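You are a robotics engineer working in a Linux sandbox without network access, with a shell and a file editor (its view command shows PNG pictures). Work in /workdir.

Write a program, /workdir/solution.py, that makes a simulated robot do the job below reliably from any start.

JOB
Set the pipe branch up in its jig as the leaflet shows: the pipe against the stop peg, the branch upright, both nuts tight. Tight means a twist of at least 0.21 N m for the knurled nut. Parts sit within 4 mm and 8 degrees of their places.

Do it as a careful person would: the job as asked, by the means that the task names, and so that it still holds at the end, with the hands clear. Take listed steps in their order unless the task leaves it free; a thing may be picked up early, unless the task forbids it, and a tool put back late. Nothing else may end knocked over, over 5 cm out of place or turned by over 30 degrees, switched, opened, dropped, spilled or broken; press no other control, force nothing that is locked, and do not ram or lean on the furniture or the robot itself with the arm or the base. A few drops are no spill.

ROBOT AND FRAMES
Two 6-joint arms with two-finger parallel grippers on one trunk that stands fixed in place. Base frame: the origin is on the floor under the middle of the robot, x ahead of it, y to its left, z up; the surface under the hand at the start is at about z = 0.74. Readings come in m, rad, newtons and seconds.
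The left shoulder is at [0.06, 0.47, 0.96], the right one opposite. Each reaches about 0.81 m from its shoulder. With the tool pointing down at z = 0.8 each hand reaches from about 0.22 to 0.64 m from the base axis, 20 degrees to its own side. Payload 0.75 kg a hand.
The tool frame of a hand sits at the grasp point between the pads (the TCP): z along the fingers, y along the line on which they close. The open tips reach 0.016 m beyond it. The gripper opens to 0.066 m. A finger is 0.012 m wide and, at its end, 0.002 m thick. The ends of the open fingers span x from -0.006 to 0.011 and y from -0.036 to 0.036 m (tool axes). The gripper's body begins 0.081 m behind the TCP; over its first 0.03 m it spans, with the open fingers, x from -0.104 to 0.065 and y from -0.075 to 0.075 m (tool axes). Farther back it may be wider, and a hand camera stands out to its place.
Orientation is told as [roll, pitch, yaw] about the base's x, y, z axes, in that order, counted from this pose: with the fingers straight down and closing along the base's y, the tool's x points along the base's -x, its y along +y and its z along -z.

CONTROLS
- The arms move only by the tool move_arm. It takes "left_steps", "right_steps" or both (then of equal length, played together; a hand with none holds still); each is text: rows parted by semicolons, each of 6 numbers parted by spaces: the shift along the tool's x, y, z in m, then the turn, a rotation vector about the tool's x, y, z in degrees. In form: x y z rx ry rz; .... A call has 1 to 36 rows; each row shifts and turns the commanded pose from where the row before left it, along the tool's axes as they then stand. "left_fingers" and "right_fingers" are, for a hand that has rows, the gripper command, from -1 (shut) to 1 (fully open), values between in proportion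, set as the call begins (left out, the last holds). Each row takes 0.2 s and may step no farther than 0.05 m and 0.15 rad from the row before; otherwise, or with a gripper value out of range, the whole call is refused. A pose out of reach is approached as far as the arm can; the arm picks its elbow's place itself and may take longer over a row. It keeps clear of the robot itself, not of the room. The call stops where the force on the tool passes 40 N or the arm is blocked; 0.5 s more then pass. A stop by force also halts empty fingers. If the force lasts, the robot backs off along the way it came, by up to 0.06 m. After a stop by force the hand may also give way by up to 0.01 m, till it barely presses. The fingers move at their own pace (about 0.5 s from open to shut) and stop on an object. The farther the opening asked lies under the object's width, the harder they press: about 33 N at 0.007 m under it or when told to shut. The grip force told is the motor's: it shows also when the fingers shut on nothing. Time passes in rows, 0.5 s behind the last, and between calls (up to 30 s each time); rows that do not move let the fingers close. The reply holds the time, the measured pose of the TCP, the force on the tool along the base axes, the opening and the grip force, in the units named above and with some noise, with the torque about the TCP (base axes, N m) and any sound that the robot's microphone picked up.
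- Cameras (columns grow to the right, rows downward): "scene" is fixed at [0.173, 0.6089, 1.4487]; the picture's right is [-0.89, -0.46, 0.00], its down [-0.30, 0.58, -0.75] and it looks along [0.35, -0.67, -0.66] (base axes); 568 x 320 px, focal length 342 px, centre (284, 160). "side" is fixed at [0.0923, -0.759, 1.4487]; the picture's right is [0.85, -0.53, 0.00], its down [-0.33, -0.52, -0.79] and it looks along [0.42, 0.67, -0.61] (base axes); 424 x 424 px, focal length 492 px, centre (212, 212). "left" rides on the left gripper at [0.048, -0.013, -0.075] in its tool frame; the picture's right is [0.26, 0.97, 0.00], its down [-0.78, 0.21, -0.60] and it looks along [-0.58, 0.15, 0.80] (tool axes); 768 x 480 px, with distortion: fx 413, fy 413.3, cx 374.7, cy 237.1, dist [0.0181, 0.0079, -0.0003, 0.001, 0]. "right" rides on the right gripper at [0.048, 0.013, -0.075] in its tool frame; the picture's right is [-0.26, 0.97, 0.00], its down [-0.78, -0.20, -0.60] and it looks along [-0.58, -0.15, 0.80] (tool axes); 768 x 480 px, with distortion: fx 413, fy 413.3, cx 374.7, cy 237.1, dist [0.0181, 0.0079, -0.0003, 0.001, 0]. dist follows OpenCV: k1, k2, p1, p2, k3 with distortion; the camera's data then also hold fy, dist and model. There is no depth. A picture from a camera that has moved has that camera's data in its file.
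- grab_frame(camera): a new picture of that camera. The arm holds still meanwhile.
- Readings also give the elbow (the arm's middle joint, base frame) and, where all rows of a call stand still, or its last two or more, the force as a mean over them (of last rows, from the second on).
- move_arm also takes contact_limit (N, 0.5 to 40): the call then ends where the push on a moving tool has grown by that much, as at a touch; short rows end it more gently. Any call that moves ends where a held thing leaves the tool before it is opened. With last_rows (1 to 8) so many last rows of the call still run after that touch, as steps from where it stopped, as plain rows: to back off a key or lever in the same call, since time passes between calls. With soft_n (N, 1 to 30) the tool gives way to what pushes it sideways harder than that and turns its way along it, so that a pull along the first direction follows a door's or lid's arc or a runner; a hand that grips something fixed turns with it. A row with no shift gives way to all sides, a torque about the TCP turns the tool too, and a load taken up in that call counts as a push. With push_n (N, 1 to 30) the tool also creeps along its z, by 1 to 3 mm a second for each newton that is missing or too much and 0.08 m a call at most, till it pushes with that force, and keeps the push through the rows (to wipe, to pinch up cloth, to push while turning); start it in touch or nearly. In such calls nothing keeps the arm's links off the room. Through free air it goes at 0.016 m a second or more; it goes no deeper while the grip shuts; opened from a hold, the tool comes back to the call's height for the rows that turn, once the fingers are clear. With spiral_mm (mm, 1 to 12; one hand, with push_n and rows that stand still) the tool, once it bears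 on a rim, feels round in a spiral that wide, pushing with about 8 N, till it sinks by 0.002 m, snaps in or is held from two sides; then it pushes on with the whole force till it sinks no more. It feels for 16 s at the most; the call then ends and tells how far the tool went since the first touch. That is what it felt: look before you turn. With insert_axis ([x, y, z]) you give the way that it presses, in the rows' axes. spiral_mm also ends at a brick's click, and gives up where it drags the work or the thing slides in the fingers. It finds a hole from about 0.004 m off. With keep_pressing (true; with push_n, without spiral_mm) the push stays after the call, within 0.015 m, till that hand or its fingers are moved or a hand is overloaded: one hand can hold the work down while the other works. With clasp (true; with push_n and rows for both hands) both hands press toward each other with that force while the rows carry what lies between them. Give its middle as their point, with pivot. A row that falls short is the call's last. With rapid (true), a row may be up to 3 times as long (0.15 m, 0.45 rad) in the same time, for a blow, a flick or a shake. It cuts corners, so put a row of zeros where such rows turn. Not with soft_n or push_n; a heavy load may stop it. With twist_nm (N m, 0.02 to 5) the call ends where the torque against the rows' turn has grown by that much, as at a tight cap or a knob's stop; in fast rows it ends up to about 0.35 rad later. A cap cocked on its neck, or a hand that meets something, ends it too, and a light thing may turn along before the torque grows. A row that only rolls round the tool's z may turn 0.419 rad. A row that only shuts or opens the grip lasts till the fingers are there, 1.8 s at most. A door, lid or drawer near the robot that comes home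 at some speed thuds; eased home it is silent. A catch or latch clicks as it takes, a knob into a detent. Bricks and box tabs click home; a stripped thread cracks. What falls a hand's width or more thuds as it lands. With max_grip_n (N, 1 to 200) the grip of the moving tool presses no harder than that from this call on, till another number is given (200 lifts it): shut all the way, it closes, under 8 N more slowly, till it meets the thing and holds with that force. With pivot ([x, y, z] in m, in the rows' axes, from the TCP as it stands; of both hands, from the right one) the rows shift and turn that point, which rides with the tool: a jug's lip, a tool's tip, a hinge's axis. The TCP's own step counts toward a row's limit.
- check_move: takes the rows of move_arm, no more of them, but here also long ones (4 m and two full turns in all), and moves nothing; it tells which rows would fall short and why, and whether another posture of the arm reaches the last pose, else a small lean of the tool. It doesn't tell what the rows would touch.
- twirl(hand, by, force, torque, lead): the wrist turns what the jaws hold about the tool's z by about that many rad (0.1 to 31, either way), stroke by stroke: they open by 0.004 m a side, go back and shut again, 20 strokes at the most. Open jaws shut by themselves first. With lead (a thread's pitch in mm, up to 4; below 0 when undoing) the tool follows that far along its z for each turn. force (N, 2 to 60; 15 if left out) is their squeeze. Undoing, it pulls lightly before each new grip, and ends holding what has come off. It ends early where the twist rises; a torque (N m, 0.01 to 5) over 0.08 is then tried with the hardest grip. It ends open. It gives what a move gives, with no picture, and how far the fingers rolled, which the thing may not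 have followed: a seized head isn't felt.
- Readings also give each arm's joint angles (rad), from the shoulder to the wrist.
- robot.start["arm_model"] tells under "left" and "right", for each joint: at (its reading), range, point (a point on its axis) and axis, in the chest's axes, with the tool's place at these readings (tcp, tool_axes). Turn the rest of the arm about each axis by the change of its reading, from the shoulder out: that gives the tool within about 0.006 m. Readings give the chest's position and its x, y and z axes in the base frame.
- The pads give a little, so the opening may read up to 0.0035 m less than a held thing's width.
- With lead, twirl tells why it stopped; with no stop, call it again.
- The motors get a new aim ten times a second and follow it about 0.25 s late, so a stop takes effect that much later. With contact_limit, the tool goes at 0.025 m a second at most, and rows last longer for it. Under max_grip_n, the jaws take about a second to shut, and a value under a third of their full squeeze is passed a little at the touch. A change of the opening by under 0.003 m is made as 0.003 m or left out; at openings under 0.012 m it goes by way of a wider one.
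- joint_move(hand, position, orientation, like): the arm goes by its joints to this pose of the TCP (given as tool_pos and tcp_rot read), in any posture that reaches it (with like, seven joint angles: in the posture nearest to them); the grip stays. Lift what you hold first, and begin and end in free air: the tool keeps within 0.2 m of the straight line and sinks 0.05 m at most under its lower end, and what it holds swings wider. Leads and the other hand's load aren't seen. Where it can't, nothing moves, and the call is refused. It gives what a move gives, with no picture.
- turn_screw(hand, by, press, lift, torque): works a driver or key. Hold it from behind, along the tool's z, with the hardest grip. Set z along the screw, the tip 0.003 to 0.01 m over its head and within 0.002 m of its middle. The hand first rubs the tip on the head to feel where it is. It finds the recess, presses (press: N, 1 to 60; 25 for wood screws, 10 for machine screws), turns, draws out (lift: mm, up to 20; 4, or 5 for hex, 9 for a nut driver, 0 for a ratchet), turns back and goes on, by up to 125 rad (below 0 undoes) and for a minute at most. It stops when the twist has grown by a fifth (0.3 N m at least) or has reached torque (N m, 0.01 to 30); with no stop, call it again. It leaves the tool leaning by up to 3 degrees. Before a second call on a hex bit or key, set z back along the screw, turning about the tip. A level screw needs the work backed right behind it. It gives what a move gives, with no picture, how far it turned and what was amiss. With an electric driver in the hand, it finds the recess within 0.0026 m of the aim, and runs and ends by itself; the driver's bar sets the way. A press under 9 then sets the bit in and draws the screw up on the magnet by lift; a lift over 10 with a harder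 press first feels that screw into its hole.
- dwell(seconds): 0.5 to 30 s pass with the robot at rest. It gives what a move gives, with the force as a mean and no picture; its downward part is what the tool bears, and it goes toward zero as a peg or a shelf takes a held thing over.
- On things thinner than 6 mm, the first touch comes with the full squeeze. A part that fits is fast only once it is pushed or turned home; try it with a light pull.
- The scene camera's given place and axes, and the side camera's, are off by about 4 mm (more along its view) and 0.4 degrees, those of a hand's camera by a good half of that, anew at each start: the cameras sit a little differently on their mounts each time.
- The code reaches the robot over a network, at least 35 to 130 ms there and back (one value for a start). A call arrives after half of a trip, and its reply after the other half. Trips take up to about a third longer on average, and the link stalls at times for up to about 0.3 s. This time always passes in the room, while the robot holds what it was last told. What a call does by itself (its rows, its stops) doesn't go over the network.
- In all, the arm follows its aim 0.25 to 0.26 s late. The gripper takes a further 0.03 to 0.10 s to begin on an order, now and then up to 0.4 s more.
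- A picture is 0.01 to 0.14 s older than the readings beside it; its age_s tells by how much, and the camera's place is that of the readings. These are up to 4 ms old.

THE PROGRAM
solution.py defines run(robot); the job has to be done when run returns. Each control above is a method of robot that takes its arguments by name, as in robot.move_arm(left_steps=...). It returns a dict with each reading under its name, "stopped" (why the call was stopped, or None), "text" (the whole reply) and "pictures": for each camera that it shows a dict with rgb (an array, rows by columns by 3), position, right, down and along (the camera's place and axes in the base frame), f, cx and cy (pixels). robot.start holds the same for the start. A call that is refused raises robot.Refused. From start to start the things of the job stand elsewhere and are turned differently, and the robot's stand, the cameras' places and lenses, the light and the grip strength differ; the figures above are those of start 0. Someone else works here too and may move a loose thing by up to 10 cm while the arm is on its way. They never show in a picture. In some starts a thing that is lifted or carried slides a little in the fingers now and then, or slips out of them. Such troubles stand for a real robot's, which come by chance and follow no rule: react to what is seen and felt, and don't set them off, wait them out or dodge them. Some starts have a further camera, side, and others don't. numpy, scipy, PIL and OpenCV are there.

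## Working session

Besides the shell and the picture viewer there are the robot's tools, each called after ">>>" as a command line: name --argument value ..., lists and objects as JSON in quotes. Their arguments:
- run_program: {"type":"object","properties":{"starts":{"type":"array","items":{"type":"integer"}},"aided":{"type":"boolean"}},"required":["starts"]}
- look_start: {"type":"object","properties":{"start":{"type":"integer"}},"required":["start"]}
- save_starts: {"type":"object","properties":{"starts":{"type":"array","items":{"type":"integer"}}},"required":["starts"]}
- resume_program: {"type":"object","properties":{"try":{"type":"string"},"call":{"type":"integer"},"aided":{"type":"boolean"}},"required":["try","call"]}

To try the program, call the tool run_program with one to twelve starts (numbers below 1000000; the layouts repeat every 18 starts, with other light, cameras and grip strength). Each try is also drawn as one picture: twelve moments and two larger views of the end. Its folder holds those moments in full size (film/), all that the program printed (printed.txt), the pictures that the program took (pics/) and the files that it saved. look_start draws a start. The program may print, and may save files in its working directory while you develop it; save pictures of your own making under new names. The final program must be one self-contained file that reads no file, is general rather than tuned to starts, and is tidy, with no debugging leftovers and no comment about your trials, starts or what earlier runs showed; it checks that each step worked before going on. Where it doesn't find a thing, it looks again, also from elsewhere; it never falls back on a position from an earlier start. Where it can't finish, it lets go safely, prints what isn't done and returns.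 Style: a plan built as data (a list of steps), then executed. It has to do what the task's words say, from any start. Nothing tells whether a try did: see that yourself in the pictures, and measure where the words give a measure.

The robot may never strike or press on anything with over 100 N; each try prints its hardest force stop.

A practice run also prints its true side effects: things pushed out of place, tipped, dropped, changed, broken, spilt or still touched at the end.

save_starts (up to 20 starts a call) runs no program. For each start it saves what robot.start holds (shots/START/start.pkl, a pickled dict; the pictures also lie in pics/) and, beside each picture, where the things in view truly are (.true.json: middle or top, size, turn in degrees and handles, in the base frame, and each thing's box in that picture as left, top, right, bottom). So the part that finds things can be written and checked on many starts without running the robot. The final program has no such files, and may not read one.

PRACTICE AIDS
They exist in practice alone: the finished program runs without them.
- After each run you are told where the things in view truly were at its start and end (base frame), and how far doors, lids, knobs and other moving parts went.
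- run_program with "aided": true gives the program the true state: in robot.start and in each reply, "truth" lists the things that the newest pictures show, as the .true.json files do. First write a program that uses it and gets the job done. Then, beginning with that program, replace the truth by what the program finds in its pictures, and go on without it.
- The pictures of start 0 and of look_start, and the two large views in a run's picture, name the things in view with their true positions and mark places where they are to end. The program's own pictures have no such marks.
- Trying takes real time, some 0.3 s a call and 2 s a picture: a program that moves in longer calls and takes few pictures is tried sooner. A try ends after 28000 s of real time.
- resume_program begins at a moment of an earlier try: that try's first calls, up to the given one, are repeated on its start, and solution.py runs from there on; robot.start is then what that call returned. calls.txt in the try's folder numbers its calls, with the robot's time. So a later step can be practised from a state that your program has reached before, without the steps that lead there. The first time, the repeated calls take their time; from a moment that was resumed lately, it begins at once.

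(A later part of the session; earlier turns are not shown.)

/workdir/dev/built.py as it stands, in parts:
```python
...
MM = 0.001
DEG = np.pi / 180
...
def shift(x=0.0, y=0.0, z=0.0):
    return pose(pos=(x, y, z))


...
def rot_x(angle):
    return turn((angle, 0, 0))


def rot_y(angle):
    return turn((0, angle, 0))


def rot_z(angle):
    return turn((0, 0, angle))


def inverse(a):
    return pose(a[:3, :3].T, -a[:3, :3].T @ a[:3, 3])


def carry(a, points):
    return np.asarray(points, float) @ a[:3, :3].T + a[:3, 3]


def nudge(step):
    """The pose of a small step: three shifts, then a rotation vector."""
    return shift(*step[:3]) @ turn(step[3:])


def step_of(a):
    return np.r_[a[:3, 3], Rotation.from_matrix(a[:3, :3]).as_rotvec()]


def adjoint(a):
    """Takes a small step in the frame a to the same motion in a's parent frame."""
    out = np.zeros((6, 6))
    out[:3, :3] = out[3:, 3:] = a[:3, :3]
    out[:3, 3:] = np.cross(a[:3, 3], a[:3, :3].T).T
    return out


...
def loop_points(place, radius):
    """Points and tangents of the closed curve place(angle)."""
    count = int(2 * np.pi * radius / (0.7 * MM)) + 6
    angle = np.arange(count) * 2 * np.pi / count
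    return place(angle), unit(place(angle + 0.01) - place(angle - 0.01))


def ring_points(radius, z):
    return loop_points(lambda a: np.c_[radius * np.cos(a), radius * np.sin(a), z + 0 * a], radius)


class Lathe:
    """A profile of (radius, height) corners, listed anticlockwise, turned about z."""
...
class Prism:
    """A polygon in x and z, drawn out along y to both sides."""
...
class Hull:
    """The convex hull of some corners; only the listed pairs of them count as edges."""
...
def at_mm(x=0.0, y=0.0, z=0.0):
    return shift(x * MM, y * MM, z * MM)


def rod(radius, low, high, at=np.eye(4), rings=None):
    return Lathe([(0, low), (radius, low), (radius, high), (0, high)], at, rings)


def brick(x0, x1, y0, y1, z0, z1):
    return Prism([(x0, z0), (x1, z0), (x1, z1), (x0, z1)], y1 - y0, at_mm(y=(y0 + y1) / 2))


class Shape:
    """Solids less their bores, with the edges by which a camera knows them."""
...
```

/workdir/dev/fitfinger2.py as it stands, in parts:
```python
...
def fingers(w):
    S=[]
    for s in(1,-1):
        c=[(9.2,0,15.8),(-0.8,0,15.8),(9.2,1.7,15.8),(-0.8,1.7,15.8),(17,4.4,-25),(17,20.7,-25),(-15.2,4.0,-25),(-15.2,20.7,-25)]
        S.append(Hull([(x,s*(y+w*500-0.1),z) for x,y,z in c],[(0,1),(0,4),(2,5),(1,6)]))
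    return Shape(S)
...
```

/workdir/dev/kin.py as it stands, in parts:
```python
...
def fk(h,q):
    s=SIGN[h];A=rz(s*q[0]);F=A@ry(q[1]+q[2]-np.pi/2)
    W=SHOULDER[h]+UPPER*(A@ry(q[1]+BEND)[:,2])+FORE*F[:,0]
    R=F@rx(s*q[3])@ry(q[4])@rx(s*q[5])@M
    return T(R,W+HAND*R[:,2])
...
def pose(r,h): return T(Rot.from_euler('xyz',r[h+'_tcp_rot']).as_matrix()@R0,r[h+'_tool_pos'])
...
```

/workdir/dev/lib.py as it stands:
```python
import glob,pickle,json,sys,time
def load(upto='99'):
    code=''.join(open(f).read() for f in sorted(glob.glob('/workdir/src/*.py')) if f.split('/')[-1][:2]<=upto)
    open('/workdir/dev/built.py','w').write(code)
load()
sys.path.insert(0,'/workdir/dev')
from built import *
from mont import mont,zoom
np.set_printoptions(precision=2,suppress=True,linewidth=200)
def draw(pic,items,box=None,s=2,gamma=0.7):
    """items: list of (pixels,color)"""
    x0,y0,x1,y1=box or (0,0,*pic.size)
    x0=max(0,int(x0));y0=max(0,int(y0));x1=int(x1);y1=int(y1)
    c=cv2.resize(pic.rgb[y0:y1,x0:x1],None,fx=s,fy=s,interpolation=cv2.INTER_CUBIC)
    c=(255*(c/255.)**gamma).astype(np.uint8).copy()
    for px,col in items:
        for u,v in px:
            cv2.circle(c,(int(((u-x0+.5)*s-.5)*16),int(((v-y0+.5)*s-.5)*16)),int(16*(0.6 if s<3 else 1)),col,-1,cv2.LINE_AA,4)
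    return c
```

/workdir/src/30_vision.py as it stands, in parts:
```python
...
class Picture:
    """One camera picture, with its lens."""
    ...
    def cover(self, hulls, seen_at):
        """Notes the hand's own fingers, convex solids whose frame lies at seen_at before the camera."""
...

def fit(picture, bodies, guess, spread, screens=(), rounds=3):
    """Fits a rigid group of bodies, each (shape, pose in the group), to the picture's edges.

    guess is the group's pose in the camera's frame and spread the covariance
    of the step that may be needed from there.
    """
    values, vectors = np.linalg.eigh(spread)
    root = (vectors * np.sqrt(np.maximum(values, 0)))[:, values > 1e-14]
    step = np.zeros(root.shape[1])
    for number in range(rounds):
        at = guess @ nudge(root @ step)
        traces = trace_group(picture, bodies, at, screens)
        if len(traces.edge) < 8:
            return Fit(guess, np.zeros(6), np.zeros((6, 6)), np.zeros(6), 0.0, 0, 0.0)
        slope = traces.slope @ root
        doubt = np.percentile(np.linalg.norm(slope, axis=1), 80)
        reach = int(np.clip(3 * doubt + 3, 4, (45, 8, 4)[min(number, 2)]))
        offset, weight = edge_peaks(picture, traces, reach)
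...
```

View /workdir/v/a.png

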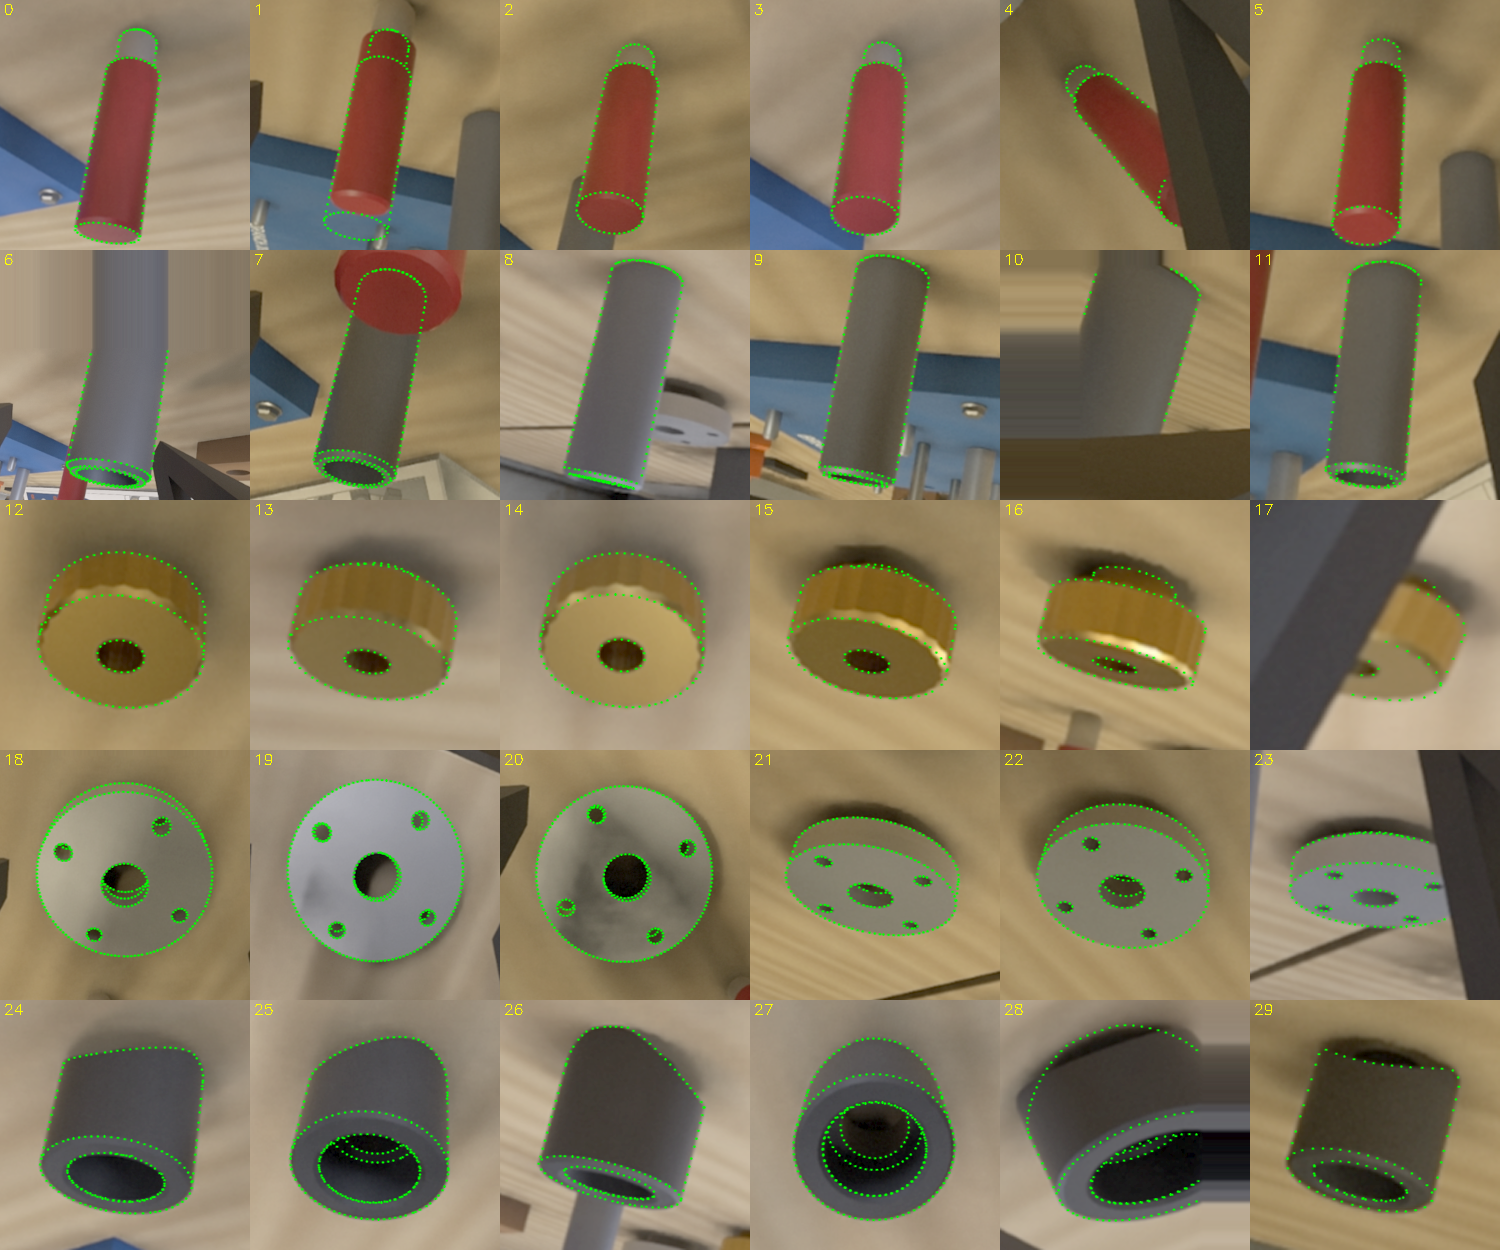

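```bash
cd /workdir
cat > src/20_things.py <<'E'


# ---------------------------------------------------------------- the jig and its parts
# The world frame lies on the table under the middle of the clamped pipe, with the pipe along y.

PLATE_TOP = 15.5
DOWEL_X, DOWEL_Y = 36, 98
STUD_X, STUD_Y, STUD_TOP = 36.15, 60, PLATE_TOP + 91.1
HEEL_X, HEEL_TOP = 68.1, PLATE_TOP + 62.4
PEG_Y = -128.55
PIPE_RADIUS = 21
PIPE_AXIS = PLATE_TOP + 41.7


def jig_shape():
    def on_plate(x, y):
        return at_mm(x, y, PLATE_TOP)

    solids = [brick(-58, 85.8, -154.9, 154.9, 0, PLATE_TOP)]
    dowel = [(0, 0), (3.8, 0), (3.8, 11.7), (2.65, 15.1), (0, 15.1)]
    stud = [(0, 0), (3.8, 0), (3.8, 89.5), (3.1, 91.1), (0, 91.1)]
    heel = [(0, 0), (7.85, 0), (7.85, 62.3), (3, 62.3), (3, 73.7), (1.5, 76), (0, 76)]
    for end in (-1, 1):
        solids += [Lathe(stud, on_plate(STUD_X, end * STUD_Y), rings=[1, 3]),
                   Lathe(heel, on_plate(HEEL_X, end * STUD_Y), rings=[1, 2, 5])]
        for side in (-1, 1):
            solids += [Lathe(dowel, on_plate(side * DOWEL_X, end * DOWEL_Y), rings=[1, 3]),
                       rod(5.2, 0, 1.3, on_plate(13.9 + side * 59.9, end * 142.9), rings=[2])]
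    return Shape(solids, [rod(5.9, 0, PLATE_TOP, at_mm(y=PEG_Y), rings=[2])])


def vee_shape():
    half = [(46, 0), (46, 9.7), (26, 9.7), (26, 34), (22, 34)]
    outline = half + [(0, 11.9)] + [(-x, z) for x, z in half[::-1]]
    return Shape([Prism(outline, 24)], [rod(4.3, 0, 9.7, at_mm(x)) for x in (-DOWEL_X, DOWEL_X)])


def strap_shape():
    return Shape([brick(-45.5, 45.5, -11, 11, 0, 9.8)],
                 [rod(4.55, 0, 9.8, at_mm(2.5)), rod(3.5, 0, 9.8, at_mm(34.5))])


def cut_curve(radius, pipe_axis):
    """Where an upright cylinder meets the top of the pipe, which lies along x at that height."""
    r, big = radius * MM, PIPE_RADIUS * MM
    return loop_points(lambda a: np.c_[r * np.cos(a), r * np.sin(a),
                                       pipe_axis * MM + np.sqrt(big ** 2 - (r * np.sin(a)) ** 2)], r)


def pipe_shape():
    along_x = rot_y(np.pi / 2)
    mouths = [ring_points(19 * MM, end * 120 * MM) for end in (-1, 1)]
    curves = [(carry(along_x, p), carry(along_x, t)) for p, t in mouths] + [cut_curve(10, 0)]
    return Shape([rod(PIPE_RADIUS, -120, 120, along_x)], curves=curves)


SADDLE_AXIS = -12.4


def saddle_shape():
    profile = [(7.9, 0), (17, 0), (17, 29.6), (12.2, 29.6), (10.9, 28.3), (10.9, 16.5), (7.9, 16.5)]
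    mouth = rod(PIPE_RADIUS - 0.2, -20, 20, at_mm(z=SADDLE_AXIS) @ rot_y(np.pi / 2), rings=[])
    return Shape([Lathe(profile, rings=[2, 4, 6])], [mouth], [cut_curve(17, SADDLE_AXIS)])


def flange_shape():
    profile = [(10.9, 0), (16, 0), (16, 8), (29, 8), (29, 18), (7.8, 18), (7.8, 12), (10.9, 12)]
    return Shape([Lathe(profile)], [rod(2.75, 8, 18, rot_z(a * DEG) @ at_mm(22.4)) for a in (45, 135, 225, 315)])


def peg_shape():
    return Shape([Lathe([(0, 0), (4.2, 0), (5.6, 1.6), (5.6, 14), (8, 14), (8, 62), (0, 62)], rings=[1, 2, 4, 5])])


def branch_shape():
    profile = [(7.8, 0), (9.4, 0), (10.5, 1.3), (10.5, 58.7), (9.4, 60), (7.8, 60)]
    return Shape([Lathe(profile, rings=[0, 2, 3, 5])])


def nut_shape():
    return Shape([Lathe([(4.3, 0), (8, 0), (8, 5.4), (15, 5.4), (15, 16), (4.3, 16)])])


JIG = jig_shape()


# ---------------------------------------------------------------- the hand

PINCH = at_mm(3.5, 0, 10)       # the middle of what the pads grip, in the tool frame
WIDEST = 66 * MM


def finger_tips(opening):
    """The ends of both fingers, with the edges that the hand's camera sees sharply."""
    corners = [(9.2, 0, 15.8), (-0.8, 0, 15.8), (9.2, 1.7, 15.8), (-0.8, 1.7, 15.8),
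               (17, 4.4, -25), (17, 20.7, -25), (-15.2, 4, -25), (-15.2, 20.7, -25)]
    return Shape([Hull([(x, side * (y + opening / MM / 2 - 0.1), z) for x, y, z in corners],
                       [(0, 1), (0, 4), (2, 5), (1, 6)]) for side in (1, -1)])


def finger_hulls(opening):
    """Convex solids that together enclose both fingers."""
    wedge = [(x, y, 15.8) for x in (9.2, -0.8) for y in (0, 1.7)] + list(product((19.9, -20.5), (5.7, 27.7), [-40]))
    knuckle = [(18.3 + 10.3 * np.cos(a), y, -49.6 + 10.3 * np.sin(a))
               for a in np.arange(12) * np.pi / 6 for y in (5.8, 26)]
    root = list(product((-26, 21), (6, 26), (-40, -80)))
    return [Hull([(x, side * (y + opening / MM / 2), z) for x, y, z in corners])
            for side in (1, -1) for corners in (wedge, knuckle, root)]
E
cat > src/25_belief.py <<'E'


# ---------------------------------------------------------------- what is believed

def doubt(millimetres, degrees, about=np.eye(4)):
    """The covariance of a small step, told by its spreads in the frame about."""
    sizes = np.r_[np.broadcast_to(millimetres, 3) * MM, np.broadcast_to(degrees, 3) * DEG]
    return adjoint(about) @ np.diag(sizes ** 2) @ adjoint(about).T


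@dataclass(eq=False)
class Guess:
    """A pose, or six joint offsets, with its place in the belief."""
    value: np.ndarray
    index: slice


class Belief:
    """A Kalman filter over the small errors of all guesses.

    A measured step depends on them through links: pairs of a guess and a 6 x 6 matrix.
    """

    def __init__(self):
        self.guesses = []
        self.cov = np.zeros((0, 0))

    def add(self, value, spread):
        guess = Guess(value, slice(len(self.cov), len(self.cov) + 6))
        self.guesses.append(guess)
        self.cov = np.pad(self.cov, (0, 6))
        self.fade(guess, 0, spread)
        return guess

    def fade(self, guess, kept, spread):
        """Keeps only a share of what is known of a guess's error, and adds new doubt."""
        self.cov[guess.index] *= kept
        self.cov[:, guess.index] *= kept
        self.cov[guess.index, guess.index] += spread

    def reset(self, guess, value, spread):
        guess.value = value
        self.fade(guess, 0, spread)

    def slope(self, links):
        out = np.zeros((6, len(self.cov)))
        for guess, matrix in links:
            out[:, guess.index] += matrix
        return out

    def spread(self, links):
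        slope = self.slope(links)
        return slope @ self.cov @ slope.T

    def learn(self, links, info, pull):
        slope = self.slope(links)
        shared = self.cov @ slope.T
        gain = shared @ np.linalg.inv(np.eye(6) + info @ slope @ shared)
        change = gain @ pull
        self.cov = self.cov - gain @ info @ shared.T
        self.cov = (self.cov + self.cov.T) / 2
        for guess in self.guesses:
            step = change[guess.index]
            guess.value = guess.value + step if guess.value.ndim == 1 else guess.value @ nudge(step)
E
cat > src/40_arm.py <<'E'


# ---------------------------------------------------------------- the arms

UPPER_ARM, ELBOW_BEND, FOREARM, HAND = 0.30585, 11.227 * DEG, 0.3, 0.1998
SHOULDER = np.array([0.06, 0.47, 0.96])
TOOL_DOWN = pose(np.diag([-1.0, 1.0, -1.0]))
JOINTS_LOW = np.array([-0.9, -1.2, 0.6, -2.6, 0.25, -2.95])
JOINTS_HIGH = np.array([1.9, 1.12, 2.75, 2.6, 2.1, 2.95])
OFFSET_SPREAD = np.array([1.0, 0.6, 0.6, 2.5, 1.3, 4.5]) * DEG
SLACK = doubt(0.6, 0.15, at_mm(z=-100))
# How far a joint's command has to lead it, at the least, before it rises or falls.
LEAD_UP = np.array([2, 0, 5, 2, 1, 5]) * 1e-3
LEAD_DOWN = np.array([-2, -22, -1, -3, -6, -4]) * 1e-3


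class Trouble(Exception):
    """Something did not go as planned."""


class Arm:
    """One arm. Its joints are told as they read, its poses as they truly are in the world."""

    def __init__(self, robot, name, belief, base):
        self.robot, self.name, self.belief, self.base = robot, name, belief, base
        self.sign = 1 if name == "right" else -1
        self.shoulder = SHOULDER * [1, -self.sign, 1]
        self.offsets = belief.add(np.zeros(6), np.diag(OFFSET_SPREAD ** 2))
        self.slack = belief.add(np.eye(4), SLACK)
        self.joints = None
        self.read(robot.start)
        self.aim = self.told
        self.lead = np.zeros(6)
        self.told_mount = inverse(self.told) @ Picture(robot.start["pictures"][name]).told
        self.mount = belief.add(self.told_mount, doubt([2, 2, 3.5], 0.25))
        self.held = None

    # kinematics

    def frames(self, q):
        """The frames of the six joints and of the tool, in the base frame."""
        s = self.sign
        waist = shift(*self.shoulder) @ rot_z(s * q[0])
        elbow = waist @ rot_y(q[1] + ELBOW_BEND) @ shift(z=UPPER_ARM) @ rot_y(q[2] - ELBOW_BEND - np.pi / 2)
        wrist = elbow @ shift(FOREARM) @ rot_x(s * q[3])
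        tool = wrist @ rot_y(q[4]) @ rot_x(s * q[5]) @ shift(HAND) @ rot_y(np.pi / 2)
        return waist, elbow, wrist, tool

    def forward(self, q):
        return self.frames(q)[-1]

    def jacobian(self, q):
        """The step of the tool, in its own frame, for a small turn of each joint."""
        waist, elbow, wrist, tool = self.frames(q)
        axes = ((waist, 5, self.sign), (waist, 4, 1), (elbow, 4, 1), (wrist, 3, self.sign), (wrist, 4, 1),
                (tool, 5, self.sign))
        return np.array([sign * adjoint(inverse(tool) @ frame)[:, k] for frame, k, sign in axes]).T

    def backward(self, tools):
        """The joints that put the tool at these poses in the base frame; NaN out of reach."""
        rot = tools[..., :3, :3]
        x, y, z = np.moveaxis(tools[..., :3, 3] - HAND * rot[..., 2] - self.shoulder, -1, 0)
        cosine = (x * x + y * y + z * z - UPPER_ARM ** 2 - FOREARM ** 2) / (2 * UPPER_ARM * FOREARM)
        bend = np.arccos(np.where(abs(cosine) <= 1, cosine, np.nan))
        waist = np.arctan2(y, x)
        upper = np.arctan2(np.hypot(x, y), z) - np.arctan2(FOREARM * np.sin(bend), UPPER_ARM + FOREARM * cosine)
        slope = upper + bend
        along = np.stack([np.sin(slope) * np.cos(waist), np.sin(slope) * np.sin(waist), np.cos(slope)], -1)
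        aside = np.stack([-np.sin(waist), np.cos(waist), 0 * waist], -1)
        n = np.stack([along, aside, np.cross(along, aside)], -2) @ rot
        return np.stack([self.sign * waist, upper - ELBOW_BEND, bend + ELBOW_BEND,
                         self.sign * np.arctan2(n[..., 1, 2], -n[..., 2, 2]), np.arccos(np.clip(n[..., 0, 2], -1, 1)),
                         self.sign * np.arctan2(n[..., 0, 1], -n[..., 0, 0])], -1)

    def joints_for(self, hands):
        return self.backward(inverse(self.base.value) @ hands @ inverse(self.slack.value)) - self.offsets.value

    def hand_at(self, joints):
        return self.base.value @ self.forward(joints + self.offsets.value) @ self.slack.value

    @property
    def hand(self):
        return self.hand_at(self.joints)

    def room(self, hands):
        """How far the joints stay inside their working range at these poses; below zero outside."""
        q = self.joints_for(hands)
        return np.nan_to_num(np.minimum(q - JOINTS_LOW, JOINTS_HIGH - q).min(-1), nan=-1)

    # readings

    def read(self, reply):
        key = self.name + "_"
        rot = Rotation.from_euler("xyz", reply[key + "tcp_rot"]).as_matrix()
        self.told = pose(rot, reply[key + "tool_pos"]) @ TOOL_DOWN
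        self.opening = reply[key + "gripper_width"]
        self.force = np.array(reply[key + "force"])
        self.moment = np.array(reply[key + "moment"])
        self.arrive(np.delete(reply[key + "joint angles"], 2))

    def arrive(self, joints):
        """Takes on a new posture, in which less is known of the arm's slack."""
        if self.joints is not None:
            kept = np.exp(-np.sqrt(np.abs(joints - self.joints).max() / 0.3))
            self.slack.value = nudge(kept * step_of(self.slack.value))
            self.belief.fade(self.slack, kept, (1 - kept ** 2) * SLACK)
        self.joints = joints

    # motion

    def send(self, path, fingers=None, **options):
        """Commands a path of joints, a row for each; returns why it was stopped, if it was."""
        for first in range(0, len(path), 36):
            rows = []
            for joints in path[first:first + 36]:
                step = step_of(inverse(self.aim) @ self.forward(joints))
                row = np.r_[step[:3].round(4), (step[3:] / DEG).round(2)]
                self.aim = self.aim @ nudge(row * [1, 1, 1, DEG, DEG, DEG])
                rows.append(" ".join(f"{value:.4f}" for value in row))
            if fingers is not None:
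                options[self.name + "_fingers"] = float(np.clip(2 * fingers / WIDEST - 1, -1, 1))
            self.reply = self.robot.move_arm(**{self.name + "_steps": "; ".join(rows)}, **options)
            self.read(self.reply)
            if self.reply["stopped"]:
                self.aim = self.told
                return self.reply["stopped"]
        return None

    @property
    def command(self):
        return self.backward(self.aim)

    def lead_for(self, change, least):
        """The lead with which the joints make this change against their friction."""
        lead = self.command - self.joints
        return np.where(change > least, np.maximum(lead, LEAD_UP),
                        np.where(change < -least, np.minimum(lead, LEAD_DOWN), lead))

    def rows_for(self, a, b, pace):
        step = step_of(inverse(self.forward(a)) @ self.forward(b))
        return max(np.linalg.norm(step[:3]) / pace, np.linalg.norm(step[3:]) / min(0.13, 6 * pace + 0.02),
                   np.abs(b - a).max() / 0.2)

    def paced(self, path, pace):
        """Samples a path of joints so that the tool starts softly, keeps a pace a row and stops softly."""
        path = np.array(path)
        length = np.r_[0, np.cumsum([self.rows_for(a, b, pace) + 1e-6 for a, b in zip(path, path[1:])])]
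        count = int(length[-1] + 2.7) if length[-1] > 0.7 else 1
        steps = np.minimum(np.minimum(np.arange(1, count + 1), np.arange(count, 0, -1) - 0.3) / 2, 1)
        marks = np.cumsum(steps) / steps.sum() * length[-1]
        return np.array([np.interp(marks, length, column) for column in path.T]).T

    def swing(self, stops, pace=0.04, **options):
        """Moves through postures, straight in the joints from each to the next."""
        stops = [self.command, *stops[:-1], stops[-1] + self.lead_for(stops[-1] - [self.joints, *stops][-2], 0.01)]
        path = np.vstack([np.linspace(a, b, 12) for a, b in zip(stops, stops[1:])])
        return self.send(self.paced(path, pace), **options)
E
cat > src/45_view.py <<'E'


# ---------------------------------------------------------------- looking

FIT_TRUST = 0.4     # neighbouring edge points share their errors


class View:
    """A picture from a hand's camera, with the posture in which it was taken."""

    def __init__(self, arm, data):
        self.arm, self.opening = arm, arm.opening
        self.picture = Picture(data)
        self.joints = arm.backward(self.picture.told @ inverse(arm.told_mount))
        self.picture.cover(finger_hulls(arm.opening), inverse(arm.mount.value))
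        self.resume()

    def resume(self):
        """Makes this the view that the belief about the arm speaks of."""
        self.arm.arrive(self.joints)
        self.camera = self.arm.hand @ self.arm.mount.value

    def links(self, place):
        """How the errors of the arm make a thing at this place in the world seem to move."""
        arm, back = self.arm, inverse(place)
        joints = self.joints + arm.offsets.value
        tool = arm.base.value @ arm.forward(joints)
        return [(arm.base, -adjoint(back @ arm.base.value)),
                (arm.offsets, -adjoint(back @ tool) @ arm.jacobian(joints)),
                (arm.slack, -adjoint(back @ tool @ arm.slack.value)),
                (arm.mount, -adjoint(back @ self.camera))]

    def match(self, bodies, seen_at, links, screens=(), tries=1):
        """Fits bodies within what the belief allows, from other starts too while the fit is poor."""
        spread = self.arm.belief.spread(links)
        rng = np.random.default_rng(tries)
        best = fit(self.picture, bodies, seen_at, spread, screens)
        for _ in range(tries - 1):
            if best.support > 0.55:
                break
            start = rng.multivariate_normal(np.zeros(6), spread, check_valid="ignore")
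            other = fit(self.picture, bodies, seen_at, spread, screens, start)
            best = max(best, other, key=lambda f: f.score)
        return best

    def learn(self, links, found):
        self.arm.belief.learn(links, FIT_TRUST * found.info, FIT_TRUST * found.pull)
        self.camera = self.arm.hand @ self.arm.mount.value

    def check_mount(self):
        """Learns from the fingers' edges how the camera sits on the hand."""
        mount = self.arm.mount
        links = [(mount, -adjoint(mount.value))]
        hulls, self.picture.fingers = self.picture.fingers, []
        found = self.match([(finger_tips(self.opening), np.eye(4))], inverse(mount.value), links)
        self.picture.fingers = hulls
        if found.support > 0.4:
            self.learn(links, found)
        return found

    def check_jig(self, bodies=(), screens=(), tries=1):
        """Learns from the jig, and from bodies that sit in it, where the camera is."""
        links = self.links(np.eye(4))
        back = inverse(self.camera)
        found = self.match([(JIG, np.eye(4)), *bodies], back, links, [(s, back @ p) for s, p in screens], tries)
        if found.count > 40 and found.support > 0.42:
            self.learn(links, found)
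        return found
E
python - <<'E'
p='/workdir/src/30_vision.py';s=open(p).read()
s=s.replace("def fit(picture, bodies, guess, spread, screens=(), rounds=3):","def fit(picture, bodies, guess, spread, screens=(), start=np.zeros(6), rounds=3):")
s=s.replace("    of the step that may be needed from there.\n","    of the step that may be needed from there; the search begins at the step start.\n")
s=s.replace("    step = np.zeros(root.shape[1])\n    for number","    step = np.linalg.pinv(root) @ start\n    for number")
open(p,'w').write(s)
E
cat > /tmp/a.py <<'E'
import sys; sys.path.insert(0,'/workdir/dev')
from lib import *
import kin
class R: start=pickle.load(open('/workdir/shots/0/start.pkl','rb'))
b=Belief();base=b.add(shift(-0.47,0.06,-0.74),doubt(20,1))
for h in('left','right'):
    a=Arm(R,h,b,base);q=np.array([0.6,0.5,1.2,0.3,1.1,-2.0])
    print(abs(a.forward(q)-kin.fk(h,q)).max(),a.backward(a.forward(q))-q,a.backward(np.array([a.told,a.forward(q)])),a.joints)
    J=np.array([step_of(inverse(a.forward(q))@a.forward(q+1e-6*e))/1e-6 for e in np.eye(6)]).T;print(abs(J-a.jacobian(q)).max())
    t=time.time();[a.forward(q) for i in range(1000)];print(time.time()-t,'ms');print(step_of(a.told_mount))
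E
python /tmp/a.py
```

```text
2.220446049250313e-16 [ 0.  0. -0.  0.  0.  0.] [[ 1.06  0.34  1.05 -0.    1.76  1.06]
 [ 0.6   0.5   1.2   0.3   1.1  -2.  ]] [1.06 0.34 1.05 0.   1.76 1.06]
2.5163267328154326e-07
0.1041722297668457 ms
[ 0.05 -0.01 -0.08 -0.54 -0.42  1.27]
2.220446049250313e-16 [ 0.  0. -0.  0.  0.  0.] [[ 0.86 -0.05  1.41 -0.    1.78  0.86]
 [ 0.6   0.5   1.2   0.3   1.1  -2.  ]] [ 0.86 -0.05  1.41 -0.    1.78  0.85]
2.5163267328154326e-07
0.10248494148254395 ms
[ 0.05  0.01 -0.07 -0.45 -0.58  1.76]
```

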